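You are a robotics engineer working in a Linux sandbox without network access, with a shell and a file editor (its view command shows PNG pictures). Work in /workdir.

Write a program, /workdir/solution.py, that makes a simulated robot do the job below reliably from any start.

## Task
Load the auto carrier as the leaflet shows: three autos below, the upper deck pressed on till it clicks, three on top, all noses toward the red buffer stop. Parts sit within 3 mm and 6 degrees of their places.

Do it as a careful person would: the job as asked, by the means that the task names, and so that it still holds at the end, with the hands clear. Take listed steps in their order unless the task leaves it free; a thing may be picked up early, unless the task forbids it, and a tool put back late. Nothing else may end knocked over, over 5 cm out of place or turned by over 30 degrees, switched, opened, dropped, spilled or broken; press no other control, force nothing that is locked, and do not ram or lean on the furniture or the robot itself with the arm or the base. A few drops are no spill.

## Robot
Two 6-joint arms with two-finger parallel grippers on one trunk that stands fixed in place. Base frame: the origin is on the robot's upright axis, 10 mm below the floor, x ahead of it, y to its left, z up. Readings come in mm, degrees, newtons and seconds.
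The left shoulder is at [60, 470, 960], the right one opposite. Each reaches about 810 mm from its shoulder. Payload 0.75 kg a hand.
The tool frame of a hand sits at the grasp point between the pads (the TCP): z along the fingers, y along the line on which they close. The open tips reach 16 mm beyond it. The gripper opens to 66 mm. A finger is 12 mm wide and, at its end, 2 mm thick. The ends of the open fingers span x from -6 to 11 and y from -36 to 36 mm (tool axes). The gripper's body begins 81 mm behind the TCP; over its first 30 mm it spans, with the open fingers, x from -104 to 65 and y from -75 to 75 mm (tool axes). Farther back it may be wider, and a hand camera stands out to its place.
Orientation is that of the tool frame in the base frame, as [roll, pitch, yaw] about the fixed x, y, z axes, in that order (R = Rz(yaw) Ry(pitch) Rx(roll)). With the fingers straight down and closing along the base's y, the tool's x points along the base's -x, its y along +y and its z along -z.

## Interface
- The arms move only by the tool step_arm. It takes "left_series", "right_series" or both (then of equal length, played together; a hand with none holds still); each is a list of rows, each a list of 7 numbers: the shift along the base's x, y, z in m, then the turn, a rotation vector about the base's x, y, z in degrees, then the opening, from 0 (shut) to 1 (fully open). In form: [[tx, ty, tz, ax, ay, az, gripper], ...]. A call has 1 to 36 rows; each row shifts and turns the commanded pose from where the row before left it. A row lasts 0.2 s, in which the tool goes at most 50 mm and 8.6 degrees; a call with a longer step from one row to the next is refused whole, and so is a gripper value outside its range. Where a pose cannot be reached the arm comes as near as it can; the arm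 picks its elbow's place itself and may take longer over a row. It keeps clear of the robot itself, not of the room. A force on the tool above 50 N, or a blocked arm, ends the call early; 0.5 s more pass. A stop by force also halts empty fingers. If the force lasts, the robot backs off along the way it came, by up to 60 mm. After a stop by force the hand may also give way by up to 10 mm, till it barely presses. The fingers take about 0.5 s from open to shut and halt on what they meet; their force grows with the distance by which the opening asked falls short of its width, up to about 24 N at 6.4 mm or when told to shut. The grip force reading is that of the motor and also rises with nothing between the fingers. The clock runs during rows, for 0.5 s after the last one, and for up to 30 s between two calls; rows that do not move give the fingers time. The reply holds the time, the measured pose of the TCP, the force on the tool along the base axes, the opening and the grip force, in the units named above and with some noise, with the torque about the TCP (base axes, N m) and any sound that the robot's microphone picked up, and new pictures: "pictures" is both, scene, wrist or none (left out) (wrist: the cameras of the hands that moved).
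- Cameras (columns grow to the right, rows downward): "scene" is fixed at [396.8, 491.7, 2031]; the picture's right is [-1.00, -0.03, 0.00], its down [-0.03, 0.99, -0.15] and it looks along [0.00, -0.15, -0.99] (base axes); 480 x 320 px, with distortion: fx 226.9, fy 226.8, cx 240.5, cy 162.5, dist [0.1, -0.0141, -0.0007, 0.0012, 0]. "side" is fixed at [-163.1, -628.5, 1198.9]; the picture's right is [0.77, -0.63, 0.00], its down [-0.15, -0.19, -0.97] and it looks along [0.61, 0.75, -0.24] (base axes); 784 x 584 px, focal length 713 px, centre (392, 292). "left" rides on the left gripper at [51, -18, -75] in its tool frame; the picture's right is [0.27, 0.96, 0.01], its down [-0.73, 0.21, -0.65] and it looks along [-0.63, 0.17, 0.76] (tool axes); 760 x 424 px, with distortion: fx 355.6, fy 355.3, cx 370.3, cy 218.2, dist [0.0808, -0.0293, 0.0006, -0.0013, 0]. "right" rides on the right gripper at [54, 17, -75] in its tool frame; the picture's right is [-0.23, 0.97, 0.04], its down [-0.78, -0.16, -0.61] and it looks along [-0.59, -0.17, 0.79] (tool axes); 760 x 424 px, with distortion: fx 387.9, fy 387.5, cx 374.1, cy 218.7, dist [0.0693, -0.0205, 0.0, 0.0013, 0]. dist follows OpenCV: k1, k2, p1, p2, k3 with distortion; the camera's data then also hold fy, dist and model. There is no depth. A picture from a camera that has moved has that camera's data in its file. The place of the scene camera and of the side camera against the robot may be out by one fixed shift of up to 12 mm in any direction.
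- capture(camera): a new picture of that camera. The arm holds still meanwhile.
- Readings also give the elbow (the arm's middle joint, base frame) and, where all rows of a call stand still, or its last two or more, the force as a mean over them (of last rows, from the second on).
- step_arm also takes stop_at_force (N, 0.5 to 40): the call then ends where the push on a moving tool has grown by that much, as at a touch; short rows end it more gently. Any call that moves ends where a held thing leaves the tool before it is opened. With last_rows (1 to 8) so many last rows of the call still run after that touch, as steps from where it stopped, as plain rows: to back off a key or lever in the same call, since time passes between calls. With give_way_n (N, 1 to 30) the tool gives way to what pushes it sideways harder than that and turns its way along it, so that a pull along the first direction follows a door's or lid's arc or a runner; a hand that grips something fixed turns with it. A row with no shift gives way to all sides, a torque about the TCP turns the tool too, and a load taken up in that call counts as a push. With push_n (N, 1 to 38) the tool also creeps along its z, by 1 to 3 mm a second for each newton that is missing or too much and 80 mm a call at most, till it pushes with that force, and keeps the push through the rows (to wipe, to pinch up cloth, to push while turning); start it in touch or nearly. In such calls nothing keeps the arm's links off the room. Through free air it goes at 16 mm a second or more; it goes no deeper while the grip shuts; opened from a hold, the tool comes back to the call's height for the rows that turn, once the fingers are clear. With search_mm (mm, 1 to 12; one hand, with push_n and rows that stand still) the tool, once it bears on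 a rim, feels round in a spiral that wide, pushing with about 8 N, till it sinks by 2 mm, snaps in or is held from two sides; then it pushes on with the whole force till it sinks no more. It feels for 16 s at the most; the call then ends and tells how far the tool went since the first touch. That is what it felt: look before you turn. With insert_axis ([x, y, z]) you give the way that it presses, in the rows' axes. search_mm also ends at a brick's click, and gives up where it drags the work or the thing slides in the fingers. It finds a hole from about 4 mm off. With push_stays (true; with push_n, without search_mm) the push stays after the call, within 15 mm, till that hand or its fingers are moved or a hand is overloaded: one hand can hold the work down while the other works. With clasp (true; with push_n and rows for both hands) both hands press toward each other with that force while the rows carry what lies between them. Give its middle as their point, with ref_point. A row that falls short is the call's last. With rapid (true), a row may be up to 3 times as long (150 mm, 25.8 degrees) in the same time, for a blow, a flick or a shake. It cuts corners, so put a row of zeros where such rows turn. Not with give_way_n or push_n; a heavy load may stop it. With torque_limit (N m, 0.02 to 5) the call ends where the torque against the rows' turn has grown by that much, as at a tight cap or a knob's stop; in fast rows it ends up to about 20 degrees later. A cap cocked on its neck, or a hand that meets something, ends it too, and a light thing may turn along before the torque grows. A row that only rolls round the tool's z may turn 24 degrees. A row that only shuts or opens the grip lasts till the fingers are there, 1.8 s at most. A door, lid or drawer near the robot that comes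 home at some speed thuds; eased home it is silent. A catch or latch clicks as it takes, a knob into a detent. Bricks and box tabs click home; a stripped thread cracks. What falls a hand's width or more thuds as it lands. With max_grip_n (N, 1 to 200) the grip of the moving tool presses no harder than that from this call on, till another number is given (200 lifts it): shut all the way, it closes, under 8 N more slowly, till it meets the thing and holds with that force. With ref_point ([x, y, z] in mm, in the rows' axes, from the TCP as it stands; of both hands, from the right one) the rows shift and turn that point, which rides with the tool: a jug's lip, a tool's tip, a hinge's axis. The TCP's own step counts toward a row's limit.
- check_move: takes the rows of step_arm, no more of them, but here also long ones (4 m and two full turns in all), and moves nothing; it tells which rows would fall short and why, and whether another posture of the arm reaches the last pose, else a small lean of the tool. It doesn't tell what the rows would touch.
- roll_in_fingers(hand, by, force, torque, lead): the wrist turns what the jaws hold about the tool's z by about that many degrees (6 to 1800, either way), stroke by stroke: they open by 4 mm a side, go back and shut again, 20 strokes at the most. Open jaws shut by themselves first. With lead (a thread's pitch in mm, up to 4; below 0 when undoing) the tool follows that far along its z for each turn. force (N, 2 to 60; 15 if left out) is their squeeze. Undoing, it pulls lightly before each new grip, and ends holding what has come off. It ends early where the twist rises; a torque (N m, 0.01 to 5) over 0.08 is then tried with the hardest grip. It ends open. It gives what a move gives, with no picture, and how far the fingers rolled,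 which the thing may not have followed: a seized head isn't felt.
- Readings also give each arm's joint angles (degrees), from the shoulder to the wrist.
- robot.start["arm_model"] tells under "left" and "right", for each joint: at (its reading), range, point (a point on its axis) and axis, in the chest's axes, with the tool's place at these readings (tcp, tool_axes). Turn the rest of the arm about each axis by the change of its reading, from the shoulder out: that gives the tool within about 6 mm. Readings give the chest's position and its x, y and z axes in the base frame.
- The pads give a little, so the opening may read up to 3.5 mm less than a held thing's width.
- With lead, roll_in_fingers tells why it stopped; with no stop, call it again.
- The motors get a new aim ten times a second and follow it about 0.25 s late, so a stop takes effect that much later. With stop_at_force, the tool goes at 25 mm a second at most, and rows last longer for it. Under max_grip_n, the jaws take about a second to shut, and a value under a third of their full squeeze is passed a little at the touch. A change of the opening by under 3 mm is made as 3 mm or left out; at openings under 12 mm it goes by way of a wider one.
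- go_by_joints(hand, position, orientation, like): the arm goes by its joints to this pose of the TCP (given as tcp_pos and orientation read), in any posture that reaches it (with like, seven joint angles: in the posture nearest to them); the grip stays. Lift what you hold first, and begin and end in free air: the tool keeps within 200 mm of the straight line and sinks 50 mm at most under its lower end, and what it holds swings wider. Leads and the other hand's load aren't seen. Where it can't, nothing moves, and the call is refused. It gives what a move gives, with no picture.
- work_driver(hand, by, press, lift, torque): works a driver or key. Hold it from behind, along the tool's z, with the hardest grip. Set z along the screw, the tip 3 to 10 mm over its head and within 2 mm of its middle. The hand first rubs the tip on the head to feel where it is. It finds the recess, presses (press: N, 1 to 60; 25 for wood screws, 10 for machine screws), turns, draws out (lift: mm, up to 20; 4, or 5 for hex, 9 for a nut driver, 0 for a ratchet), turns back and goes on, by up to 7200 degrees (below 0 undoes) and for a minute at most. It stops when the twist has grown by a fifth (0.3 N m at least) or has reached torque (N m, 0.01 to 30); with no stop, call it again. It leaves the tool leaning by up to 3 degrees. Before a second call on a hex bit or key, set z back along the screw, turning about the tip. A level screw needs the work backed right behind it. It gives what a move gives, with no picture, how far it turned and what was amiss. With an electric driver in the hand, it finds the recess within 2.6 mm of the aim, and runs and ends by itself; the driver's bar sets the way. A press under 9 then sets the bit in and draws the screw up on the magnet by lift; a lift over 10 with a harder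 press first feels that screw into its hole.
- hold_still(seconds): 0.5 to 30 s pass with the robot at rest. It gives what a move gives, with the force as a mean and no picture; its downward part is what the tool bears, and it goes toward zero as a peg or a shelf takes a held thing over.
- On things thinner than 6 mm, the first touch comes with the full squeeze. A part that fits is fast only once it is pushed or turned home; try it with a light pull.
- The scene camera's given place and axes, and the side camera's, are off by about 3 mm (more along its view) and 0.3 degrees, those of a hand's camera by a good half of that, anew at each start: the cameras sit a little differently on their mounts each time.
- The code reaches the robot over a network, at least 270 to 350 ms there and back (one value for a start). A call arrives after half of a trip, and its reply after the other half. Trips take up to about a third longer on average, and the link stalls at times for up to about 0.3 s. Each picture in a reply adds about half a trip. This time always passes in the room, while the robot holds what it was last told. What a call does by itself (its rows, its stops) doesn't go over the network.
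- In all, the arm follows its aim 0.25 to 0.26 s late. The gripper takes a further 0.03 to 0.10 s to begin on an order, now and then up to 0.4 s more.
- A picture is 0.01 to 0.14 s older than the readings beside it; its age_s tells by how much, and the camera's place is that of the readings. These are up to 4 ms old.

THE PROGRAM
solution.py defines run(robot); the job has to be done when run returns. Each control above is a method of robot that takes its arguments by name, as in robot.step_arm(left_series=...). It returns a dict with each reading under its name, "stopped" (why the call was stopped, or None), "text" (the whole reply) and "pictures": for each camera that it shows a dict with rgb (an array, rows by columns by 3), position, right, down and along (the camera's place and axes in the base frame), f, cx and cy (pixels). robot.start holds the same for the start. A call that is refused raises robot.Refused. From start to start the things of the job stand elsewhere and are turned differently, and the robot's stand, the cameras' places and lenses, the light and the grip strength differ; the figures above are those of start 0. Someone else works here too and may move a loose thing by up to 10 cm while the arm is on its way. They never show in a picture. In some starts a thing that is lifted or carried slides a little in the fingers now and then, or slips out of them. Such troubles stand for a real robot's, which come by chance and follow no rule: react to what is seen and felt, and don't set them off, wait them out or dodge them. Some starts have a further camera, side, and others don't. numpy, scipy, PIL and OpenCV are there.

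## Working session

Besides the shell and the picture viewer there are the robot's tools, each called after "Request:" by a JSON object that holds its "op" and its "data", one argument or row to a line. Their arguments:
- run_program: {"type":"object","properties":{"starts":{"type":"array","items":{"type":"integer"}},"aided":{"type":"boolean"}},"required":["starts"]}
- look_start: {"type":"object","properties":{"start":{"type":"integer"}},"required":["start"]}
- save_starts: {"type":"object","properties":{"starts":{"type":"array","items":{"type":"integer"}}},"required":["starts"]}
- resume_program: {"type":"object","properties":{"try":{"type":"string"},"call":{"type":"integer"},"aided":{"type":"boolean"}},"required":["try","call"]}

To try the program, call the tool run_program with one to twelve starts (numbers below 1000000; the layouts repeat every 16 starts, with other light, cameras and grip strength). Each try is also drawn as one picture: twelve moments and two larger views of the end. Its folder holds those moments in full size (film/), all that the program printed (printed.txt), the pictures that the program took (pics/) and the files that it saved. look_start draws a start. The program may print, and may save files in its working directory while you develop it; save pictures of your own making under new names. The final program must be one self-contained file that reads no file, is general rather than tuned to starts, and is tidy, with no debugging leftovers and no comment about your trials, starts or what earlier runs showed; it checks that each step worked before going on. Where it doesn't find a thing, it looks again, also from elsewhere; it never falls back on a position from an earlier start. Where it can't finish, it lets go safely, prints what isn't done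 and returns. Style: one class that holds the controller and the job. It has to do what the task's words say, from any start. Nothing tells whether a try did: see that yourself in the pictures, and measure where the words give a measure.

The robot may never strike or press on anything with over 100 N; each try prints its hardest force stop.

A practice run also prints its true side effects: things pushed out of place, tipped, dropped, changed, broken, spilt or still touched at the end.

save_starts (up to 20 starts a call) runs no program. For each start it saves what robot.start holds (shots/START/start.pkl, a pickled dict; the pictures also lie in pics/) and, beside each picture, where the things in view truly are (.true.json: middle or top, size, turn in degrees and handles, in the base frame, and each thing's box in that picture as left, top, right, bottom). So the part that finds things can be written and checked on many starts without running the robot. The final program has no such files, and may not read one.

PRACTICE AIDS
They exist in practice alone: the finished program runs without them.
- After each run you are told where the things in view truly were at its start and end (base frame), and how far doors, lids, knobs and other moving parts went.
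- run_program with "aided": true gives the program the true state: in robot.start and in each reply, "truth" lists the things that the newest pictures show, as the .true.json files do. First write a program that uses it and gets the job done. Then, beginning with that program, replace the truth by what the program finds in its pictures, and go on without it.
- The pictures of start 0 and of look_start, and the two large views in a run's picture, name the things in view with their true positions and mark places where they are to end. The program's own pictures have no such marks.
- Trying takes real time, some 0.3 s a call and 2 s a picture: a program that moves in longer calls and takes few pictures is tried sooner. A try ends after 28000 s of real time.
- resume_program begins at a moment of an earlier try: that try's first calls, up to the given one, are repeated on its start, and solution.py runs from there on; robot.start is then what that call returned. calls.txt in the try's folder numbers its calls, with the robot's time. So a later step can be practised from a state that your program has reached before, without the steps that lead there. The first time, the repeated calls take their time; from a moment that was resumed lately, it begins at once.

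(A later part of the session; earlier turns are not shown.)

```bash
cd /workdir && cat dev/vision.py
```

```text
from geom import *
# ---- BEGIN
# ---------------------------------------------------------------- shapes

PAINT = {
    "red": (140, 30, 22), "orange": (180, 90, 22), "yellow": (180, 142, 26),
    "teal": (32, 98, 90), "blue": (32, 54, 115), "white": (180, 172, 156),
    "glass": (26, 29, 30), "tyre": (20, 18, 16), "load bed": (98, 66, 36),
    "chock": (145, 112, 28), "floor": (84, 75, 64), "sill": (140, 133, 123),
    "oxide": (72, 28, 20), "buffer": (110, 21, 16), "plinth": (50, 30, 20),
}


def slab(x, y, half_length, half_width, bottom, top):
    """The corners of an upright box."""
    return [(x + a * half_length, y + b * half_width, z) for a in (1, -1) for b in (1, -1) for z in (bottom, top)]


def across(*points):
    """These corners together with their mirror images on the other flank."""
    return [(x, side * y, z) for x, y, z in points for side in (1, -1)]


def shape(solids):
    """A body made of convex solids, each given as (paint, corners)."""
    planes, first, spots, ways = [], [], [], []
    for _, corners in solids:
        hull = ConvexHull(corners)
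        first.append(len(planes))
        planes.extend(np.unique(hull.equations.round(5), axis=0))
        for i, k in np.ndindex(hull.neighbors.shape):
            j = hull.neighbors[i, k]
            if i < j and hull.equations[i, :3] @ hull.equations[j, :3] < 0.999:
                a, b = hull.points[np.delete(hull.simplices[i], k)]
                length = norm(b - a)
                count = int(min(length / 1.4, 4 * np.sqrt(length)))
                spots += [a + (b - a) * (n + 0.5) / count for n in range(count)]
                ways += [(b - a) / length] * count
    return Record(solids=[np.array(c, float) for _, c in solids],
                  paints=np.array([list(PAINT).index(p) for p, _ in solids]),
                  planes=np.array(planes), first=np.array(first),
                  spots=np.array(spots), ways=np.array(ways))


def cast(body, eye, rays):
    """For each ray from the eye: where it meets the body (in ray lengths) and on which paint."""
    room = -(body.planes[:, :3] @ eye + body.planes[:, 3]).astype(np.float32)
    slope = body.planes[:, :3].astype(np.float32) @ rays.T.astype(np.float32)
    reach = room[:, None] / (slope + 1e-12)
    depth, paint = np.full(len(rays), np.inf), np.full(len(rays), -1)
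    for a, b, colour in zip(body.first, [*body.first[1:], None], body.paints):
        enter = np.where(slope[a:b] < 0, reach[a:b], -np.inf).max(0)
        leave = np.where(slope[a:b] < 0, np.inf, reach[a:b]).min(0)
        hit = (enter < leave) & (enter < depth) & (enter > 0)
        depth[hit], paint[hit] = enter[hit], colour
    return depth, paint


# -------------------------------------------------------------- pictures

def tone(rgb):
    """Colours as two hue axes and a damped brightness, so that shade changes them little."""
    rgb = np.asarray(rgb, np.float32)
    light = norm(rgb)[..., None] + 25
    hues = np.float32([[1.3, -1.3, 0], [0.55, 0.55, -1.1]])
    return np.concatenate([np.log(rgb + light / 5 + 8) @ hues.T, 0.33 * np.log(light)], -1)


TONES = tone(list(PAINT.values()))
STRESS = np.float32([1, 1, 1.7])


def likeness(tones, paint):
    """How much these tones look like a paint, from 0 to 1. Strong and dark hues vary the most."""
    aim = TONES[paint]
    spread = 0.13 + 0.2 * norm(aim[:2]) + max(1.6 - aim[2], 0)
    return np.exp(-0.5 * np.square((tones - aim) / np.float32([spread, spread, 0.14])).sum(-1))


def develop(picture):
    """A picture freed of lens distortion, with its lens matrix."""
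    K = np.array([[picture["f"], 0, picture["cx"] - 0.5],
                  [0, picture.get("fy", picture["f"]), picture["cy"] - 0.5], [0, 0, 1]])
    rgb = np.asarray(picture["rgb"], np.float32)
    size = rgb.shape[1::-1]
    lens = np.array(picture.get("dist", np.zeros(5)), float)
    u, v = cv2.initUndistortRectifyMap(K, lens, None, K, size, cv2.CV_32F)
    rgb = cv2.remap(rgb, u, v, cv2.INTER_LINEAR, borderMode=cv2.BORDER_REPLICATE)
    clear = (u > 1) & (v > 1) & (u < size[0] - 2) & (v < size[1] - 2)
    return Record(rgb=rgb, smooth=cv2.GaussianBlur(rgb, (3, 3), 0.7), K=K, clear=clear.astype(np.uint8))


def project(view, points):
    """Pixels of points that are given in the camera's frame."""
    p = points @ view.K.T
    return p[..., :2] / np.maximum(p[..., 2:], 1.0)


def sample(image, pixels):
    """The image's values at these pixels (rows by columns by 2); zero outside it."""
    return cv2.remap(image, pixels.astype(np.float32), None, cv2.INTER_LINEAR)


def outline(view, body, T, margin=0):
    """The mask of the pixels that a body covers."""
    mask = np.zeros(view.clear.shape, np.uint8)
    for corners in body.solids:
        pixels = np.clip(project(view, apply(T, corners)), -2e4, 2e4)
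        cv2.fillConvexPoly(mask, cv2.convexHull(pixels.round().astype(np.int32)), 1)
    return cv2.dilate(mask, np.ones((2 * margin + 1,) * 2, np.uint8))


def showing(view, body, T):
    """What part of a body lies in the picture and is not hidden by the fingers."""
    return sample(view.clear, project(view, apply(T, body.spots))[None]).mean()


def visible_edges(view, body, T, clear):
    """The body's edge points at which one paint meets another, or the background, in this view."""
    spots = apply(T, body.spots)
    keep = (spots[:, 2] > 10) & (sample(clear, project(view, spots)[None])[0] > 0)
    spots, ways = body.spots[keep], body.ways[keep]
    eye = inv(T)[:3, 3]
    rays = spots - eye
    aside = np.cross(rays, ways)
    facing = norm(aside) / norm(rays)
    aside *= (0.6 / view.K[0, 0] / np.maximum(facing, 1e-6))[:, None]
    depth, paint = cast(body, eye, np.r_[rays - aside, rays + aside])
    depth, paint = depth.reshape(2, -1), paint.reshape(2, -1)
    behind = (1 - depth.min(0)) * norm(rays)
    good = (paint[0] != paint[1]) & (np.abs(behind) < 2.0) & (facing > 0.25)
    return Record(spots=spots[good], ways=ways[good], paints=paint[:, good], index=np.flatnonzero(keep)[good])


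def edge_matches(view, edges, T, clear, reach):
    """Across each edge point: where the picture has edges, and how well their colours suit it."""
    spots = apply(T, edges.spots)
    pixels = project(view, spots)
    along = project(view, apply(T, edges.spots + edges.ways)) - pixels
    weight = np.minimum(norm(along) / 2, 1)
    along /= norm(along)[:, None]
    normal = np.c_[-along[:, 1], along[:, 0]]
    steps = np.arange(-reach - 2, reach + 2.1, 0.5)
    lines = pixels[:, None] + steps[:, None] * normal[:, None]
    rgb = sum(sample(view.rgb, lines + k * along[:, None]) for k in (-1.2, 0, 1.2)) / 3
    seen = sample(clear, lines) > 0
    slope = norm(rgb[:, 4:] + rgb[:, 3:-1] - rgb[:, 1:-3] - rgb[:, :-4])
    low, mid, high = slope[:, 1:-3], slope[:, 2:-2], slope[:, 3:-1]
    peak = (mid > low) & (mid >= high) & (mid > 10) & seen[:, :-8] & seen[:, 8:]
    offset = steps[4:-4] + 0.25 * (high - low) / np.maximum(2 * mid - low - high, 1e-3) * peak
    tones = tone(rgb)
    known = edges.paints >= 0
    apart = norm(tones - TONES[edges.paints][:, :, None])
    both = known.all(0)
    apart = np.where(both[:, None], apart, np.minimum(apart, 1.0) * known[:, :, None])
    contrast = np.where(both, norm(TONES[edges.paints[0]] - TONES[edges.paints[1]]), 0.25)
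    side = (apart[0] - apart[1]) / contrast[:, None]
    sharp = mid / np.maximum(cv2.dilate(slope, np.ones((1, 9)))[:, 2:-2], 1)
    suit = np.clip(side[:, 8:] - side[:, :-8], 0, 1) * peak * sharp
    pull = normal @ view.K[:2, :2] / spots[:, 2:]
    pull = np.c_[pull, -(pull * spots[:, :2]).sum(1) / spots[:, 2]] @ T[:3, :3]
    jacobian = np.c_[pull, np.radians(np.cross(edges.spots, pull))]
    return Record(offset=offset, suit=suit, weight=weight, jacobian=jacobian, pixels=pixels, normal=normal)


def fit(view, body, guess, doubt, clear, reaches=(10, 5, 3), start=None):
    """Lay a body's edges on the picture's, near a guessed pose in the camera's frame.

    doubt gives how far off the guess may be, along and about the body's axes. The result has
    the pose, the share of the visible edges that were met, and the information on the pose.
    """
    T = guess if start is None else start
    prior = np.diag(1 / np.square(doubt, dtype=float))
    for reach in reaches:
        edges = visible_edges(view, body, T, clear)
        if len(edges.spots) < 12:
            return Record(pose=T, share=0.0, count=0, info=np.zeros((6, 6)))
        match = edge_matches(view, edges, T, clear, reach)
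        J, drift, step = match.jacobian, twist(inv(guess) @ T), np.zeros(6)
        for width in np.geomspace(reach / 2, max(reach / 6, 0.6), 8):
            miss = match.offset - (J @ step)[:, None]
            votes = match.suit ** 2 * np.exp(-0.5 * (miss / width) ** 2)
            total = votes.sum(1)
            aim = (votes * match.offset).sum(1) / (total + 1e-9)
            weight = match.weight * total / (total + 0.15) / (1 + width ** 2)
            info = J.T @ (J * weight[:, None])
            step = np.linalg.solve(info + prior, J.T @ (weight * aim) - prior @ drift)
        T = T @ pose(step[:3], step[3:])
    miss = match.offset - (J @ step)[:, None]
    met = (np.minimum(2 * match.suit, 1) * np.exp(-0.5 * miss ** 2)).max(1)
    return Record(pose=T, share=np.average(met, weights=match.weight), count=met @ match.weight, info=info,
                  dbg=(edges, match, aim, weight, step, met))


def rays_through(view, T, columns, rows):
    """The eye and the rays through these pixels, in the frame of a body at pose T."""
    return inv(T)[:3, 3], np.c_[columns, rows, np.ones(len(rows))] @ inv(view.K).T @ T[:3, :3]


def agreement(view, body, T, clear):
    """How well the picture has the body's paints where they belong, from 0 to 1."""
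    rows, columns = np.nonzero(outline(view, body, T) & clear)
    if len(rows) < 50:
        return 0.0
    some = np.random.default_rng(0).integers(len(rows), size=600)
    paints = cast(body, *rays_through(view, T, columns[some], rows[some]))[1]
    tones = tone(view.smooth[rows[some], columns[some]])
    kinds, counts = np.unique(paints[paints >= 0], return_counts=True)
    likes = np.array([likeness(tones[paints == paint], paint).mean() for paint in kinds])
    return np.prod((likes + 0.02) ** (counts / max(counts.sum(), 1)))


def plan_view(view, centre, radius, cell):
    """A square grid of points in a level plane, and their pixels."""
    steps = np.arange(-radius, radius, cell)
    grid = centre + np.stack(np.meshgrid(steps, steps, [0]), -1)[:, :, 0]
    return grid, project(view, apply(inv(view.pose), grid))


def likely_poses(view, body, centre, radius, scale, count, side=0):
    """The poses around a centre at which the picture's paints and edges lie most as a body's do.

    The body stands upright, or lies rolled over by the angle side.
    """
    half = np.abs(body.spots).max(0)
    cell, pitch = (1.8, 12) if half[0] < 60 else (3.0, 3)
    size = 2 * int(norm(half) / cell) + 3
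    steps = (np.arange(2 * size) - size + 0.5) * cell / 2
    x, y = np.meshgrid(steps, steps)
    lying = turn(x=side)
    lying[2, 3] = -apply(lying, body.spots)[:, 2].min() * (side != 0)
    near = np.abs(y) < norm(half[1:])
    depth, paints = cast(body, apply(inv(lying), (0, 0, 1e4)),
                         np.c_[x[near], y[near], np.full(near.sum(), -1e4)] @ lying[:3, :3])
    top = scale * 1e4 * (1 - np.percentile(depth[paints >= 0], 30))
    grid, pixels = plan_view(view, centre + (0, 0, top), radius, scale * cell / 2)
    tones, seen = tone(sample(view.smooth, pixels)), cv2.erode(sample(view.clear, pixels), np.ones((3, 3)))
    kinds, counts = np.unique(paints[paints >= 0], return_counts=True)
    stencils = np.zeros((*x.shape, len(kinds)), np.float32)
    stencils[near] = paints[:, None] == kinds
    likes = np.dstack([likeness(tones, paint) - 0.25 for paint in kinds])
    layers = cv2.split(halved(np.dstack([likes, grain(tones * STRESS * 14)]) * seen[..., None]))
    yaws, scores = np.arange(0, 360, pitch), []
    for yaw in yaws:
        turned = cv2.warpAffine(stencils, cv2.getRotationMatrix2D((size - 0.5,) * 2, -float(yaw), 1), x.shape)
        lines = grain(3 * turned)
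        pattern = halved(np.dstack([turned / np.sqrt(counts) / np.sqrt(counts).sum(),
                                    0.4 * lines / np.square(lines).sum()]))
        scores.append(sum(cv2.filter2D(layer, -1, part, borderType=cv2.BORDER_CONSTANT)
                          for layer, part in zip(layers, cv2.split(pattern))))
    score, best, places = np.max(scores, 0), np.argmax(scores, 0), halved(grid) - (0, 0, top)
    poses, least = [], max(0.5 * score.max(), 0.05)
    while len(poses) < count and score.max() > least:
        at = np.unravel_index(score.argmax(), score.shape)
        poses.append(pose(places[at], (0, 0, yaws[best[at]])) @ scaled(lying, scale))
        score[norm(places - places[at]) < 15] = 0
    return poses


def grain(image):
    """Where an image has edges, the cosine and sine of twice their direction."""
    x, y = cv2.Sobel(image, -1, 1, 0) / 4, cv2.Sobel(image, -1, 0, 1) / 4
    field = np.dstack([(x * x - y * y).sum(2), 2 * (x * y).sum(2)]) / (1 + (x * x + y * y).sum(2, keepdims=True))
    return cv2.GaussianBlur(field, (0, 0), 0.8)


def halved(image):
    return cv2.resize(image, None, fx=0.5, fy=0.5, interpolation=cv2.INTER_AREA)
```

```bash
cd /workdir && sed -n 1,380p dev/job.py
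```

```text
from arms import *
# ---- BEGIN
# --------------------------------------------------------------- the job

FOOT = {"carrier": 33.0, "deck": 5.5}
GRIP_FORCE = 18
PARKED = {"left": hand_pose((290, 300, 1100), -20), "right": hand_pose((290, -320, 1040), 20)}
LEAFLET_VIEWS = [hand_pose((x, y, 1100), yaw, lean) for x, y, yaw, lean in (
    (290, 400, 50, -15), (270, 470, 35, -20), (280, 400, 75, -15), (240, 460, 60, -20),
    (280, 530, 10, -18), (330, 430, 25, -15), (300, 340, 55, -20))]


class AutoLoader:
    """Drives both arms, keeps track of the parts and loads the carrier."""

    def __init__(self, robot):
        self.robot = robot
        self.left, self.right = self.arms = [new_arm(hand, robot.start) for hand in ("left", "right")]
        self.left.other, self.right.other = self.right, self.left
        self.scale = 1.0
        self.table = 800.0
        self.things = {}
        self.stays = []
        self.last_seen = {}
        self.fixtures = {}
        self.page = None
        self.ground = None
        self.take_readings(robot.start)

    # ------------------------------------------------------------ moving

    def take_readings(self, reply):
        for arm in self.arms:
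            arm.joints = backward(arm, read_pose(reply, arm.hand), np.array(reply[arm.hand + "_joint angles"])[JOINTS])
            arm.width = reply[arm.hand + "_gripper_width"]

    def tool(self, arm):
        return forward(arm, arm.joints + arm.offsets)[0]

    def send(self, arm, steps, **options):
        """Run these shifts and turns of the command, up to a stop."""
        rows = []
        for step in steps:
            parts = 1 + int(max(norm(step[:3]) / 48, norm(step[3:]) / 8.5))
            rows += [[*(step[:3] / parts / 1000).tolist(), *(step[3:] / parts).tolist(),
                      float(arm.opening / OPEN)]] * parts
        for first in range(0, len(rows), 36):
            reply = self.robot.step_arm(**{arm.hand + "_series": rows[first:first + 36]}, **options)
            self.take_readings(reply)
            if reply["stopped"]:
                note("stopped", reply["stopped"])  #DEV
                arm.command = command_for(arm, arm.joints, 0)
                arm.play_doubt[:6, :6] += np.diag(np.square([5, 5, 8, 1, 1, 1]))
                break
        if arm.held:
            self.put(arm.held, self.tool(arm) @ arm.hold)
            if arm.width < 8:
                name, arm.held = arm.held, None
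                del self.things[name]
                raise RuntimeError(f"the {title(name)} is not in the fingers")
        return reply

    def drive(self, arm, *goals, pace=35, free=True, **options):
        """Take the tool through these true poses, leading each joint by its sag and dead band."""
        way = [arm.joints + arm.offsets]
        for goal in goals:
            before = way[-1]
            joints = posture(arm, goal)
            if joints is None:
                raise RuntimeError(f"the {arm.hand} arm does not reach {goal[:3, 3].round()}")
            way += between(arm, before, joints, pace)
        steps = []
        for a, b in zip(way, way[1:]):
            command = command_for(arm, b - arm.offsets, np.clip((b - a) / 0.1, -1, 1))
            steps.append(gap(arm.command, command))
            arm.command = command
        reply = self.send(arm, steps + [np.zeros(6)], **options)
        if free and not reply["stopped"]:
            went = arm.joints + arm.offsets - before
            sure = len(goals) == 1 or np.abs(way[-1] - before) > 0.7
            learn_play(arm, np.clip(went / 0.1, -1, 1) * sure, np.abs(way[-1] - way[0])[1:5].max())
        note("drive", arm.hand, len(steps), goals[-1][:3, 3], "err", gap(goals[-1], self.tool(arm)))  #DEV
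        return reply

    def settle(self, arm, goal, tolerance):
        """Bring the tool to within a tolerance (along and about its axes) of a goal close by."""
        for attempt in range(8):
            self.drive(arm, goal, pace=12)
            miss = twist(inv(goal) @ self.tool(arm))
            if norm(miss[:3]) > 9:
                raise RuntimeError(f"something holds the {arm.hand} hand back")
            if np.all(np.abs(miss) < np.multiply(tolerance, 1 + attempt / 6)):
                return

    def relax(self, arm):
        """Stop pressing on whatever the tool touches."""
        command = command_for(arm, arm.joints, 0)
        step, arm.command = gap(arm.command, command), command
        self.send(arm, [step / 2] * 2)

    def set_opening(self, arm, opening):
        arm.opening = opening
        self.send(arm, [np.zeros(6)] * (3 if opening else 6), max_grip_n=GRIP_FORCE)

    def bulk(self, name):
        return bulk(name, round(self.scale, 2))

    def room(self, body, T, spared, margin=0):
        """How far a body at pose T is from the fixtures and, less a margin, from all parts but one."""
        gaps = [distance(body, T, *fixture) for fixture in self.fixtures.values()]
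        gaps += [distance(body, T, self.bulk(name), thing.pose) - margin
                 for name, thing in self.things.items() if name != spared]
        return min(gaps, default=np.inf)

    def passable(self, arm, route):
        """Whether the hand and its load keep clear of everything on the way through these poses."""
        postures = [posture(arm, T) for T in route]
        if any(joints is None for joints in postures):
            return False
        hand = bulk("hand", round(max(arm.width, arm.opening)))
        for first, last in zip(postures, postures[1:]):
            for joints in between(arm, first, last, 25):
                T = forward(arm, joints)[0]
                if (self.room(hand, T, arm.held, 15) < 0
                        or arm.held and self.room(self.bulk(arm.held), T @ arm.hold, arm.held, 15) < 0
                        or distance(hand, T, bulk("hand", OPEN), self.tool(arm.other)) < 15):
                    return False
        return True

    def travel(self, arm, goal):
        """Go up, across and down to a goal, by the lowest free way."""
        arm.parked = False
        here = self.tool(arm)
        for height in (50, 70, 90, 115, 150, 200, 250, 300):
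            first, last = (raised(arm, T, self.table + height) for T in (here, goal))
            hub = (330, arm.points[1, 1] / 4, max(first[2, 3], last[2, 3]))
            for stops in ([], [(first[:3, 3], last)], [(last[:3, 3], first)], [(hub, first), (hub, last)]):
                route = [first, *(raised(arm, shift(*place) @ scaled(T, 0), 0) for place, T in stops), last]
                if self.passable(arm, route):
                    if self.drive(arm, *route, goal)["stopped"]:
                        raise RuntimeError(f"the {arm.hand} arm was stopped on its way")
                    return
        raise RuntimeError(f"the {arm.hand} hand has no free way")

    def park(self, arm):
        if not arm.parked and not arm.held:
            self.travel(arm, PARKED[arm.hand])
            arm.parked = True

    # ------------------------------------------------------------ seeing

    def snap(self, arm):
        """A new picture from a hand camera, with the fingers masked out."""
        picture = self.robot.capture(camera=arm.hand)["pictures"][arm.hand]
        arm.joints = backward(arm, camera_pose(picture) @ inv(arm.mount), arm.joints)
        view = develop(picture)
        view.arm, view.joints = arm, arm.joints
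        view.pose, tool, _ = true_camera(arm, arm.joints)
        view.clear &= 1 - outline(view, fingers(arm.width), inv(view.pose) @ tool, 7)
        view.clear[:8] = 0
        view.fits = []  #DEV
        shot(view)  #DEV
        return view

    def in_view(self, view, T):
        """A pose in the base frame as one in the camera's frame and in the parts' nominal size."""
        return scaled(inv(view.pose) @ T, 1 / self.scale)

    def rest_height(self, name):
        return self.table + FOOT.get(name, 5.0) * self.scale

    def unhidden(self, view, name, T):
        """The pixels in which neither the fingers nor the other parts hide a part at pose T."""
        clear = view.clear.copy()
        own = outline(view, BODIES[name], self.in_view(view, T))
        for other in self.things.keys() - {name}:
            U = self.in_view(view, self.things[other].pose)
            if U[2, 3] < 20:
                continue
            cover = outline(view, BODIES[other], U, 3)
            rows, columns = (a[::1 + len(a) // 100] for a in np.nonzero(own & cover))
            if len(rows):
                mine = cast(BODIES[name], *rays_through(view, self.in_view(view, T), columns, rows))[0]
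                theirs = cast(BODIES[other], *rays_through(view, U, columns, rows))[0]
                both = np.isfinite(mine + theirs)
                if 2 * (theirs < mine)[both].sum() > both.sum():
                    clear &= 1 - cover
        return clear

    def match(self, view, name, guess, doubt, clear, slack):
        """Fit a part to the picture from a guess that may be some slack (mm) off, and rate the fit."""
        guess = self.in_view(view, guess)
        reach = int(np.clip(slack * view.K[0, 0] / norm(guess[:3, 3]), 5, 26))
        found = fit(view, BODIES[name], guess, doubt, clear, (reach, reach // 2 + 2, 4, 3))
        found.paint = agreement(view, BODIES[name], found.pose, clear)
        found.shown = showing(view, BODIES[name], found.pose)
        found.score = found.share * found.paint * min(found.count / 50, 1)
        return found

    def search(self, view, name, radius):
        """Fits of a part at its likeliest poses around the place where it was last seen."""
        guesses = likely_poses(view, BODIES[name], self.last_seen[name], radius, self.scale, 4)
        if name in AUTOS:
            guesses = [guess @ turn(z=flip) for guess in guesses for flip in (0, 180)]
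            return [self.match(view, name, guess, (6, 6, 12, 6, 6, 8), view.clear, 6) for guess in guesses]
        if name in self.things:
            guesses = [facing(guess, self.things[name].pose) for guess in guesses]
        guesses = [shift(*nearer * (view.pose - guess)[:3, 3]) @ guess
                   for guess in guesses for nearer in (-0.06, 0, 0.06)]
        return [self.match(view, name, guess, (12, 12, 15, 5, 5, 5), view.clear, 10) for guess in guesses]

    def sight(self, view, name, radius=0):
        """A part's pose by this picture, or None. With a radius, it is also sought that far from where it was."""
        thing, fits = self.things.get(name), []
        if thing and showing(view, BODIES[name], self.in_view(view, thing.pose)) > (0.4 if name in AUTOS else 0.15):
            if self.ground is None:
                doubt, slack = (12, 12, 12, 4, 4, 4), 10
            else:
                doubt, slack = ((3, 3, 2, 4, 4, 4) if name in AUTOS else (2, 2, 2, 1, 1, 1.5)), 4
            fits.append(self.match(view, name, thing.pose, doubt, self.unhidden(view, name, thing.pose), slack))
        if radius and not (self.ground is None and fits and fits[0].score > 0.35):
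            fits += [found for found in self.search(view, name, radius) if found.shown > 0.55]
        found = max(fits, key=lambda found: found.score * found.count ** 0.5, default=None)
        if found: note("  see", name, len(fits), "%.2f %.2f %d" % (found.share, found.paint, found.count), gap(thing.pose, view.pose @ scaled(found.pose, self.scale)) if thing else "new")  #DEV
        if found: view.fits.append(found)  #DEV
        if found is None or found.score < 0.24:
            return None
        self.enter(view, name, found)
        return view.pose @ scaled(found.pose, self.scale)

    def put(self, name, T):
        """Note that a part has come to a new pose."""
        grounded = self.ground is None or abs(T[2, 3] - self.rest_height(name)) < 8 and tilt(T) < 4
        self.things[name] = Record(name=name, pose=T, sightings=[], grounded=grounded)
        self.last_seen[name] = np.append(T[:2, 3], self.rest_height(name))

    def enter(self, view, name, found):
        """Add a fit to the sightings of a part. If it does not agree with them, the part has moved."""
        wobble = inv(axes(found.pose)) @ lever(found.pose[:3, 3]) * np.repeat([0.3, 0.2], 3)
        spread = (12 if name == "carrier" else 3) * inv(found.info + 1e-3 * np.eye(6)) + wobble @ wobble.T
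        sighting = Record(arm=view.arm, joints=view.joints, pose=found.pose,
                          weight=np.linalg.cholesky(inv(spread)).T, misfit=0.0)
        T = view.pose @ scaled(found.pose, self.scale)
        if name not in self.things or np.abs(gap(self.things[name].pose, T)).max() > (60 if self.ground is None else 8):
            self.put(name, T)
        thing = self.things[name]
        if not thing.sightings:
            self.stays.append(thing)
        thing.sightings.append(sighting)
        self.adjust()
        view.pose = true_camera(view.arm, view.joints)[0]
        if sighting.misfit > 12: note("  misfit", name, sighting.misfit)  #DEV
        if sighting.misfit > 40 and len(thing.sightings) > 1 and found.shown > 0.5 * (name not in AUTOS):
            thing.sightings.pop()
            self.put(name, T)
            self.enter(view, name, found)

    def adjust(self):
        """Refine the arms' errors, the parts' size, the table's height and all poses from all sightings."""
        size = 26 + 6 * len(self.stays)
        for sweep in range(8):
            H, g = np.zeros((size, size)), np.zeros(size)

            def add(index, J, residual, trust=1.0):
                H[np.ix_(index, index)] += trust * J.T @ J
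                g[index] -= trust * J.T @ residual

            add([24, 25], np.diag([1 / 0.06, 1 / 20]), [(self.scale - 1) / 0.06, (self.table - 800) / 20])
            for k, arm in enumerate(self.arms):
                at_work = forward(arm, np.array([35, 35, 70, 0, 75, 0]))[1][:3] / 8
                J = np.vstack([np.eye(6) / 3, at_work])
                add(12 * k + np.arange(6), J, J @ arm.offsets)
                J = np.diag(1 / np.array([1.5, 1.5, 2.0, 0.2, 0.2, 0.2]))
                add(12 * k + np.arange(6, 12), J, J @ arm.mount_error)
            for k, stay in enumerate(self.stays):
                own = 26 + 6 * k + np.arange(6)
                add(own, np.eye(6) / 100, np.zeros(6))
                if stay.grounded:
                    slant = np.degrees([-stay.pose[1, 2], stay.pose[0, 2]]) / 0.7
                    add(own[3:5], np.eye(2) / 0.7, slant, 1 / (1 + slant @ slant / 4))
                    above = (stay.pose[2, 3] - self.rest_height(stay.name)) / 2
                    add([own[2], 25], np.array([[0.5, -0.5]]), [above], 1 / (1 + above ** 2 / 4))
                for seen in stay.sightings:
                    camera, tool, J = true_camera(seen.arm, seen.joints)
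                    T = camera @ scaled(seen.pose, self.scale)
                    ray = T[:3, 3] - camera[:3, 3]
                    weight = seen.weight @ axes(T).T
                    J = np.c_[lever(T[:3, 3] - tool[:3, 3]) @ J, lever(ray) @ axes(camera),
                              np.r_[ray / self.scale, 0, 0, 0], -np.eye(6)]
                    residual = weight @ gap(stay.pose, T)
                    seen.misfit = residual @ residual if sweep else seen.misfit
                    add(np.r_[12 * (seen.arm is self.right) + np.arange(12), 24, own], weight @ J, residual,
                        1 / (1 + seen.misfit / 12))
            step = np.linalg.solve(H, g)
            for arm, change in zip(self.arms, step[:24].reshape(2, 2, 6)):
                arm.offsets += change[0]
                arm.mount_error += change[1]
            self.scale += step[24]
            self.table += step[25]
            for stay, change in zip(self.stays, step[26:].reshape(-1, 6)):
                stay.pose = moved(stay.pose, change)
            if sweep and np.abs(step).max() < 0.1:
                break
        self.sd = np.sqrt(np.diag(inv(H)))  #DEV

    def look(self, arm, point, away, taken):
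        """A picture of a point from this far away, from a side unlike those of the pictures taken."""
        self.park(arm.other)
        ray = (12, 0, TIP) - arm.mount[:3, 3]
        aim = arm.mount[:3, 3] + away * ray / norm(ray)
        choices = []
        for yaw, lean in product(range(0, 360, 30), (5, 25)):
            T = hand_pose(point, yaw, lean)
            T = shift(*point - apply(T, aim)) @ T
            within = raised(arm, T, 0)
            joints = posture(arm, within, 3)
            if joints is not None and self.room(bulk("hand", OPEN), within, None) > 25:
                alike = sum(np.exp(-(norm(gap(view.pose, within @ arm.mount)[3:]) / 60) ** 2) for view in taken)
                choices.append((np.abs(joints - arm.joints).max() / 150 + 3 * alike + norm(gap(T, within)) / 60, within))
        if not choices:
            raise RuntimeError(f"the {arm.hand} camera cannot be brought over {np.round(point)}")
        goal = min(choices, key=lambda choice: choice[0])[1]
        self.open_wide(arm)
        self.travel(arm, goal)
        taken.append(self.snap(arm))
        return taken[-1]

    def open_wide(self, arm):
        """Lift the fingers clear of the parts, and have them open on their next move."""
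        T = self.tool(arm)
        if arm.opening < OPEN and self.room(bulk("hand", OPEN), T, None) < 10:
            self.drive(arm, raised(arm, T, tips(T)[2] + 30))
        arm.opening = OPEN

    def locate(self, name):
        """A part's pose. If it is not known, look for it where it was, and then all over the table."""
        views = []
        places = [self.last_seen[name]] * 3 + [np.array([440, y, self.rest_height(name)]) for y in (-250, 0, 250)]
        for place in places:
            if name not in self.things:
                self.last_seen[name] = place
                self.sight(self.look(self.left if place[1] > 40 else self.right, place, 270, views), name, 220)
        if name not in self.things:
            self.last_seen[name] = places[0]
            raise RuntimeError(f"the {title(name)} is not to be seen")
        return self.things[name].pose

    # --------------------------------------------------------- surveying

    def read_leaflet(self):
        """The autos in the leaflet's order: below and then on top, each from the rear to the buffer stop."""
        arm, costs = self.left, np.zeros((6, 6))
        orders = np.array(list(permutations(range(6))))
        self.drive(arm, raised(arm, self.tool(arm), 1100))
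        for goal in LEAFLET_VIEWS:
            self.drive(arm, goal)
            view = self.snap(arm)
            H = find_page(view)
            if H is None:
                continue
            self.page = Record(joints=view.joints, pose=page_pose(view, H)[0])
            for bay, cost in drawn_autos(view, H):
                costs[bay] += cost
            totals = costs[range(6), orders].sum(1)
            best, second = np.argsort(totals)[:2]
            note("leaflet", orders[best], totals[best], totals[second])  #DEV
            if totals[second] - totals[best] > 18:
                self.fence_leaflet()
                return [list(AUTOS)[k] for k in orders[best]]
        raise RuntimeError("the leaflet cannot be read")

    def fence_leaflet(self):
        """Keep the hands out of a margin around the leaflet, which stands on the table like a tent."""
        camera = true_camera(self.left, self.page.joints)[0]
        foot = apply(camera @ self.page.pose, (PAGE[0] / 2, PAGE[1], 0))
        size = np.clip((self.table - camera[2, 3]) / (foot[2] - camera[2, 3]), 0.95, 1.05)
        page = camera @ scaled(self.page.pose, size)
        ridge = apply(page, (size * PAGE[0] / 2, 0, 0))
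        depth, height = size * PAGE[1] * np.sin(np.radians([PAGE_LEAN, 90 - PAGE_LEAN]))
        profile = [(-18, 15), (18, 15), (55, -height), (-depth - 25, -height)]
```

```bash
cd /workdir && sed -n 380,660p dev/job.py; cat exp/low.py; cat tools/tap.py tools/build.py tools/n.sh
```

```text
        profile = [(-18, 15), (18, 15), (55, -height), (-depth - 25, -height)]
        tent = [(side * (size * PAGE[0] / 2 + 15), y, z) for side in (1, -1) for y, z in profile]
        self.fixtures["leaflet"] = shape([("white", tent)]), pose(ridge, (0, 0, heading(page)))

    def survey(self, arm, names, centre):
        """Find these parts, and look at them from enough sides to learn the arm's errors."""
        views = []
        for count in range(10):
            known = [self.things[name].pose[:3, 3] for name in names if name in self.things]
            middle = np.mean(known, 0) if known else np.append(centre, self.rest_height(names[0]))
            view = self.look(arm, middle, 290 if len(known) == len(names) else 350, views)
            for name in names:
                self.last_seen[name] = np.append(middle[:2], self.rest_height(name))
                self.sight(view, name, 260)
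            self.fence_leaflet()
            note("survey", arm.offsets, arm.mount_error, self.scale, self.table)  #DEV
            if count >= 3 and all(name in self.things and len(self.things[name].sightings) > (len(names) == 1) + 1
                                  for name in names):
                return views
        missing = [title(name) for name in names if name not in self.things]
        if missing:
            raise RuntimeError("not to be seen: " + ", ".join(missing))
        return views

    def buffer_redness(self, views, T):
        """How red the pictures are where the buffer stop would be with the carrier at pose T."""
        beam = np.array([(131.3, y, 1.4) for y in range(-12, 13, 2)])
        values = []
        for view in views:
            pixels = project(view, apply(self.in_view(view, T), beam))[None]
            values += list(tone(sample(view.smooth, pixels))[sample(view.clear, pixels) > 0, 0])
        note("redness", len(values), np.mean(values or [0.0]))  #DEV
        return np.mean(values + [0.65] * 3)

    def survey_table(self):
        """Find all parts, then fit them afresh in all pictures with what has been learnt of the arms."""
        views = self.survey(self.left, ["carrier"], (460, 250)) + self.survey(self.right, ["deck", *AUTOS], (450, -110))
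        for view in views:
            view.pose = true_camera(view.arm, view.joints)[0]
        carrier = self.things["carrier"]
        carrier.pose = max((carrier.pose, carrier.pose @ turn(z=180)), key=lambda T: self.buffer_redness(views, T))
        self.put("carrier", carrier.pose)
        for view, name in product(views, self.things):
            wanted = name == "carrier" or view.arm is self.left
            if wanted and showing(view, BODIES[name], self.in_view(view, self.things[name].pose)) > 0.6:
                self.sight(view, name)
        self.stays = [stay for stay in self.stays if stay is not carrier]
        self.adjust()
        self.fence_leaflet()
        self.ground = ConvexHull(np.vstack([apply(thing.pose, self.bulk(name).spots)[:, :2]
                                            for name, thing in self.things.items()])).equations
        clutter = [(x, -y, z) for x in (-200, 200) for y, z in ((60, 0), (60, 65), (88, 125), (300, 125), (300, 0))]
        self.fixtures["clutter"] = shape([("white", clutter)]), facing(self.things["deck"].pose, turn(z=90))

    # ---------------------------------------------------------- planning

    def grips(self, name, offsets):
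        """Ways to hold a part, as (cost, the tool's pose in the part's frame)."""
        height = (4.0 if name in AUTOS else 16.5) * self.scale
        for flip, lean, offset in product((180, 0), range(-25, 36, 5), offsets):
            place = (offset, 0, height + 6 * abs(np.sin(np.radians(lean))))
            yield ((lean - 5) / 20) ** 2 + 0.3 * (flip == 0), turn(z=flip) @ hand_pose(place, 0, lean)

    def within_reach(self, arm, T, grip):
        """The least roll about a part's length that brings a grip on it within reach, and what that costs."""
        for roll in sorted(range(-16, 17, 2), key=abs):
            reach = stretch(arm, shift(z=30) @ T @ turn(x=roll) @ grip)
            if reach < REACH - 4:
                return roll, (roll / 4) ** 2 + (max(reach - 520, 0) / 60) ** 2
        return 0, np.inf

    def plan(self, arm, name, jobs):
        """The best of these jobs that the arm can do, or None. Each is (cost, grip, the part's poses)."""
        rated = []
        for cost, grip, poses in jobs:
            rolls, strains = zip(*(self.within_reach(arm, T, grip) for T in poses))
            rated.append(Record(cost=cost + sum(strains), grip=grip, poses=poses, rolls=rolls))
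        hand = bulk("hand", round(self.width(name) + 12))
        best = None
        for job in sorted(rated, key=lambda job: job.cost):
            if job.cost >= (best.cost if best else 40):
                break
            for T, roll in zip(job.poses, job.rolls):
                tool = T @ turn(x=roll) @ job.grip
                room = self.room(hand, tool, name)
                job.cost += np.inf if room < -1 or posture(arm, tool, 3) is None else max(3 - room, 0) ** 2
            if job.cost < (best.cost if best else 40):
                best = job
        return best

    def plan_move(self, arm, name, source, target):
        """How an arm can carry a part from one pose to another, or None."""
        targets = [target] if name in AUTOS else [target, target @ turn(z=180)]
        return self.plan(arm, name, [(cost, grip, (source, T)) for cost, grip in self.grips(name, [0]) for T in targets])

    def width(self, name):
        return np.ptp(self.bulk(name).spots[:, 1])

    def plan_relay(self, name, target):
        """How the right arm can put an auto on a free, even spot from which the left one can load it."""
        middle = np.array([400, -10, self.table + 3])
        view = self.look(self.right, middle, 330, [])
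        for other in [other for other in self.things if other in AUTOS]:
            self.sight(view, other, 0 if other != name else 130)
        grid, pixels = plan_view(view, middle, 200, 2)
        tones = cv2.GaussianBlur(tone(sample(view.smooth, pixels)) * STRESS, (0, 0), 1.5)
        rough = norm(cv2.morphologyEx(tones, cv2.MORPH_GRADIENT, np.ones((3, 3))))
        rough[sample(view.clear, pixels) == 0] = 0.3
        rough[(grid[..., :2] @ self.ground[:, :2].T + self.ground[:, 2]).max(-1) > 20] = 9
        spots = []
        for yaw in range(0, 180, 30):
            footprint = np.zeros((41, 41), np.uint8)
            cv2.fillConvexPoly(footprint, np.int32(cv2.boxPoints(((20, 20), (34, 22), yaw)).round()), 1)
            costs = 25 * cv2.dilate(rough, footprint)[::6, ::6] + (norm(grid[::6, ::6] - middle) / 150) ** 2
            spots += [(cost, pose(place, (0, 0, yaw))) for cost, place in zip(costs.flat, grid[::6, ::6].reshape(-1, 3))]
        best, tried = None, []
        for cost, spot in sorted(spots, key=lambda spot: spot[0]):
            if cost > (best.cost if best else 40) or best and len(tried) > 15:
                break
            if any(norm(gap(spot, T)) < 28 for T in tried) or self.room(self.bulk(name), spot, name) < 16:
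                continue
            tried.append(spot)
            for T in (spot, spot @ turn(z=180)):
                second = self.plan_move(self.left, name, T, target)
                first = second and self.plan_move(self.right, name, self.things[name].pose, T)
                if first:
                    first.cost += cost + 2 * second.cost
                    best = min(best or first, first, key=lambda job: job.cost)
        self.rough = rough  #DEV
        if best is None:
            raise RuntimeError(f"there is no spot at which to hand on the {title(name)}")
        return best

    # ---------------------------------------------------------- handling

    def pick(self, arm, name, job):
        """Take hold of a part as planned, looking at it again on the way down."""
        note("pick", arm.hand, name, job.cost, job.rolls, twist(job.grip))  #DEV

        def above(T, height):
            pivot = shift(*tips(job.grip))
            lift = abs(np.radians(job.rolls[0])) * self.width(name) / 3
            return shift(z=height) @ T @ shift(z=lift) @ pivot @ turn(x=job.rolls[0]) @ inv(pivot) @ job.grip

        def look_again(T, radius, slack):
            if self.sight(self.snap(arm), name, radius) is None:
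                del self.things[name]
            elif np.abs(gap(T, self.things[name].pose)).max() < slack:
                return self.things[name].pose
            raise RuntimeError(f"the {title(name)} is not where it was")

        self.park(arm.other)
        self.open_wide(arm)
        self.travel(arm, above(job.poses[0], 45))
        T = look_again(job.poses[0], 150, 20)
        arm.opening = self.width(name) + 14
        self.drive(arm, above(T, 22), pace=12)
        T = look_again(T, 70, 8)
        self.drive(arm, above(T, 6), pace=12)
        self.settle(arm, above(T, 0), (2, 1.2, 0.8, 1.5, 2, 1.5))
        arm.hold = inv(self.tool(arm)) @ T
        self.set_opening(arm, 0)
        note("gripped", arm.width, self.width(name), twist(inv(arm.hold)))  #DEV
        if not -6 < arm.width - self.width(name) < 3:
            self.set_opening(arm, max(arm.width, self.width(name)) + 10)
            raise RuntimeError(f"the fingers missed the {title(name)}")
        arm.held = name
        middle = apply(arm.hold, tips(job.grip))
        arm.hold = shift(y=-middle[1]) @ arm.hold

    def check_hold(self, view):
        """Measure how the part sits in the fingers."""
        arm = view.arm
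        T = true_camera(arm, view.joints)[1] @ arm.hold
        fits = [self.match(view, arm.held, T, (3, 0.6, 2, 1.5, 5, 1), view.clear, 3)]
        if fits[0].score < 0.35:
            fits += [self.match(view, arm.held, T @ pose((x, 0, z), (0, pitch, 0)), (5, 0.6, 3, 1.5, 8, 1), view.clear, 5)
                     for x, z, pitch in product((-8, 0, 8), (0, -3), (-12, 0, 12))]
        found = max(fits, key=lambda found: found.score * found.count ** 0.5)
        view.fits.append(found)  #DEV
        change = inv(T) @ view.pose @ scaled(found.pose, self.scale)
        note("  hold", len(fits), "%.2f %.2f %d" % (found.share, found.paint, found.count), twist(change))  #DEV
        if found.score > 0.2:
            arm.hold = arm.hold @ change
            self.put(arm.held, T @ change)

    def let_go(self, arm):
        """Release the held part where it rests, and rise clear of it."""
        self.relax(arm)
        name, arm.held = arm.held, None
        self.set_opening(arm, self.width(name) + 13)
        self.drive(arm, raised(arm, self.tool(arm), tips(self.tool(arm))[2] + 28), pace=10)

    def set_down(self, arm, spot, roll=0):
        """Put the held part on the table or the board, feeling for the ground."""
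        name = arm.held

        def above(height):
            return shift(z=self.table + height - spot[2, 3]) @ spot @ turn(x=roll) @ inv(arm.hold)

        self.travel(arm, above(32))
        self.check_hold(self.snap(arm))
        self.drive(arm, above(13), pace=12)
        for height in (3, -3):
            self.drive(arm, above(height), pace=4, free=False)
            if gap(above(height), self.tool(arm))[2] > 2.2:
                break
        self.let_go(arm)
        self.inspect(arm, name)

    def inspect(self, arm, name, base=None):
        """Look at a part that has just been released. Gives its pose on its base, if it has one."""
        arm.opening = OPEN
        self.drive(arm, raised(arm, self.tool(arm), tips(self.tool(arm))[2] + 25))
        view = self.snap(arm)
        T = self.sight(view, name, 130)
        if T is None:
            del self.things[name]
            raise RuntimeError(f"the {title(name)} is not where it was put")
        if base:
            self.sight(view, base)

    def place(self, arm, base, seat, roll):
        """Lower the held part into its seat, given in the frame of its base, and release it."""
        name = arm.held

        def above(B, height):
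            return shift(z=height + abs(np.radians(roll)) * self.width(name) / 2) @ B @ seat @ turn(x=roll) @ inv(arm.hold)

        def look_again():
            view = self.snap(arm)
            self.check_hold(view)
            B = self.sight(view, base)
            return self.things[base].pose if B is None else B

        def miss(B):
            ends = np.array([(side * (17 if name in AUTOS else 108) * self.scale, 0, 0) for side in (1, -1)])
            off = apply(inv(B @ seat) @ self.tool(arm) @ arm.hold, ends) - ends
            note("  miss", off.ravel())  #DEV
            return np.abs(off[:, :2]).max(0)

        self.travel(arm, above(self.things[base].pose, 30))
        B = look_again()
        self.drive(arm, above(B, 12), pace=12)
        for attempt in range(6):
            self.settle(arm, above(B, 6.5), (1, 0.6, 1.5, 1, 1, 0.6))
            B = look_again()
            if np.any(miss(B) > np.multiply((1.5, 0.9), 1 + attempt / 5)) and attempt < 5:
                continue
            self.drive(arm, above(B, -0.5), pace=4, free=False)
            if np.all(miss(B) < (2.2, 1.6)):
                break
        self.let_go(arm)
        self.inspect(arm, name, base)

    # ------------------------------------------------------------- steps

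    def seated(self, name, base, seat):
        off = twist(inv(self.things[base].pose @ seat) @ self.things[name].pose)
        if norm(off[:3]) < 30: note("seated?", name, off)  #DEV
        return norm(off[:3]) < 2.3 and norm(off[3:]) < 5

    def load(self, name, base, seat):
        """Bring an auto into its seat, starting afresh from wherever it is after a setback."""
        for _ in range(8):
            try:
                source, target = self.locate(name), self.things[base].pose @ seat
                if self.seated(name, base, seat):
                    return
                job = self.plan_move(self.left, name, source, target)
                if job and (job.cost < 4 or source[1, 3] > 60):
                    self.pick(self.left, name, job)
                    self.place(self.left, base, seat, job.rolls[1])
                else:
                    job = self.plan_relay(name, target)
                    self.pick(self.right, name, job)
                    self.set_down(self.right, job.poses[1], job.rolls[1])
            except RuntimeError as setback:
                note("SETBACK", setback)  #DEV
                if self.left.held or self.right.held: raise
        raise RuntimeError(f"the {title(name)} could not be loaded")
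def main(robot):
    j = AutoLoader(robot); TAP.job = j
    order = j.read_leaflet()
    j.survey_table()
    note('final', j.scale, j.table)
    for n, t in j.things.items(): note('thing', n, t.pose[:3, 3], heading(t.pose), tilt(t.pose), np.array([s.misfit for s in t.sightings]))
    for n, x in zip(order, BAYS):
        j.load(n, 'carrier', shift(x * j.scale))
# ---- BEGIN
import pickle, time, traceback
NOTES = []
TAP = Record(calls=[], views=None)
np.set_printoptions(suppress=True, precision=2, linewidth=220)
def note(*a):
    NOTES.append('%d ' % len(TAP.calls) + ' '.join('%.2f' % x if isinstance(x, (float, np.floating)) else str(x) for x in a))
def shot(view):
    view.call = len(TAP.calls)
    if TAP.views is not None: TAP.views.append(view)
def packed(reply):
    out = dict(reply); out['pictures'] = {}
    for k, v in (reply.get('pictures') or {}).items():
        j = cv2.imencode('.jpg', np.asarray(v['rgb'])[..., ::-1], [cv2.IMWRITE_JPEG_QUALITY, 96, cv2.IMWRITE_JPEG_SAMPLING_FACTOR, cv2.IMWRITE_JPEG_SAMPLING_FACTOR_444])[1]
        out['pictures'][k] = dict(v, rgb=j)
    return out
def unpacked(reply):
    return dict(reply, pictures={k: dict(v, rgb=np.ascontiguousarray(cv2.imdecode(v['rgb'], 1)[..., ::-1])) for k, v in reply['pictures'].items()})
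class Tap:
    def __init__(s, robot):
        s.r = robot; s.Refused = robot.Refused; TAP.calls.clear(); NOTES.clear()
        s.first = packed(robot.start); s.start = unpacked(s.first)
    def __getattr__(s, name):
        def call(**kw):
            rep = packed(getattr(s.r, name)(**kw)); rep['call'] = (name, kw); TAP.calls.append(rep)
            return unpacked(rep)
        return call
def tapped(robot, main):
    t = Tap(robot); t0 = time.time(); c0 = time.process_time()
    try: main(t)
    except Exception: print(traceback.format_exc()[-900:]); note(traceback.format_exc())
    finally:
        pickle.dump([t.first] + TAP.calls, open('log.pkl', 'wb')); open('notes.txt', 'w').write('\n'.join(NOTES) + '\n')
        print('calls', len(TAP.calls), 'pics', sum(bool(c['pictures']) for c in TAP.calls), 'real %.0f cpu %.0f' % (time.time() - t0, time.process_time() - c0))
# build.py final | dev [extra.py] [out]
import sys,re
def build(mode,extra=None):
    rd=lambda f:open('/workdir/'+f).read()
    head=rd('dev/head.py') if __import__('os').path.exists('/workdir/dev/head.py') else ''
    parts=[head+rd('dev/geom.py').split('# ---- BEGIN\n')[0].rstrip()]
    for f in ['geom','vision','models','leaflet','arms','job']:
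        try: parts.append(rd(f'dev/{f}.py').split('# ---- BEGIN\n')[1].rstrip())
        except FileNotFoundError: pass
    s='\n\n\n'.join(parts)+'\n'
    if mode=='final': return ''.join(l for l in s.splitlines(True) if not l.rstrip().endswith('#DEV'))
    s+=rd('tools/tap.py')
    s+=rd(extra) if extra else '\nmain = run\n'
    return s+'\ndef run(robot): tapped(robot, main)\n'
if __name__=='__main__':
    open('/workdir/solution.py','w').write(build(sys.argv[1],*sys.argv[2:3]))
#!/bin/bash
# n.sh run from to [grep -v pattern]
awk -v a=$2 -v b=$3 '$1>=a && $1<=b' /workdir/runs/$1/notes.txt | grep -Ev "${4:-^$}" | sed 's/  */ /g' | cut -c1-150
```

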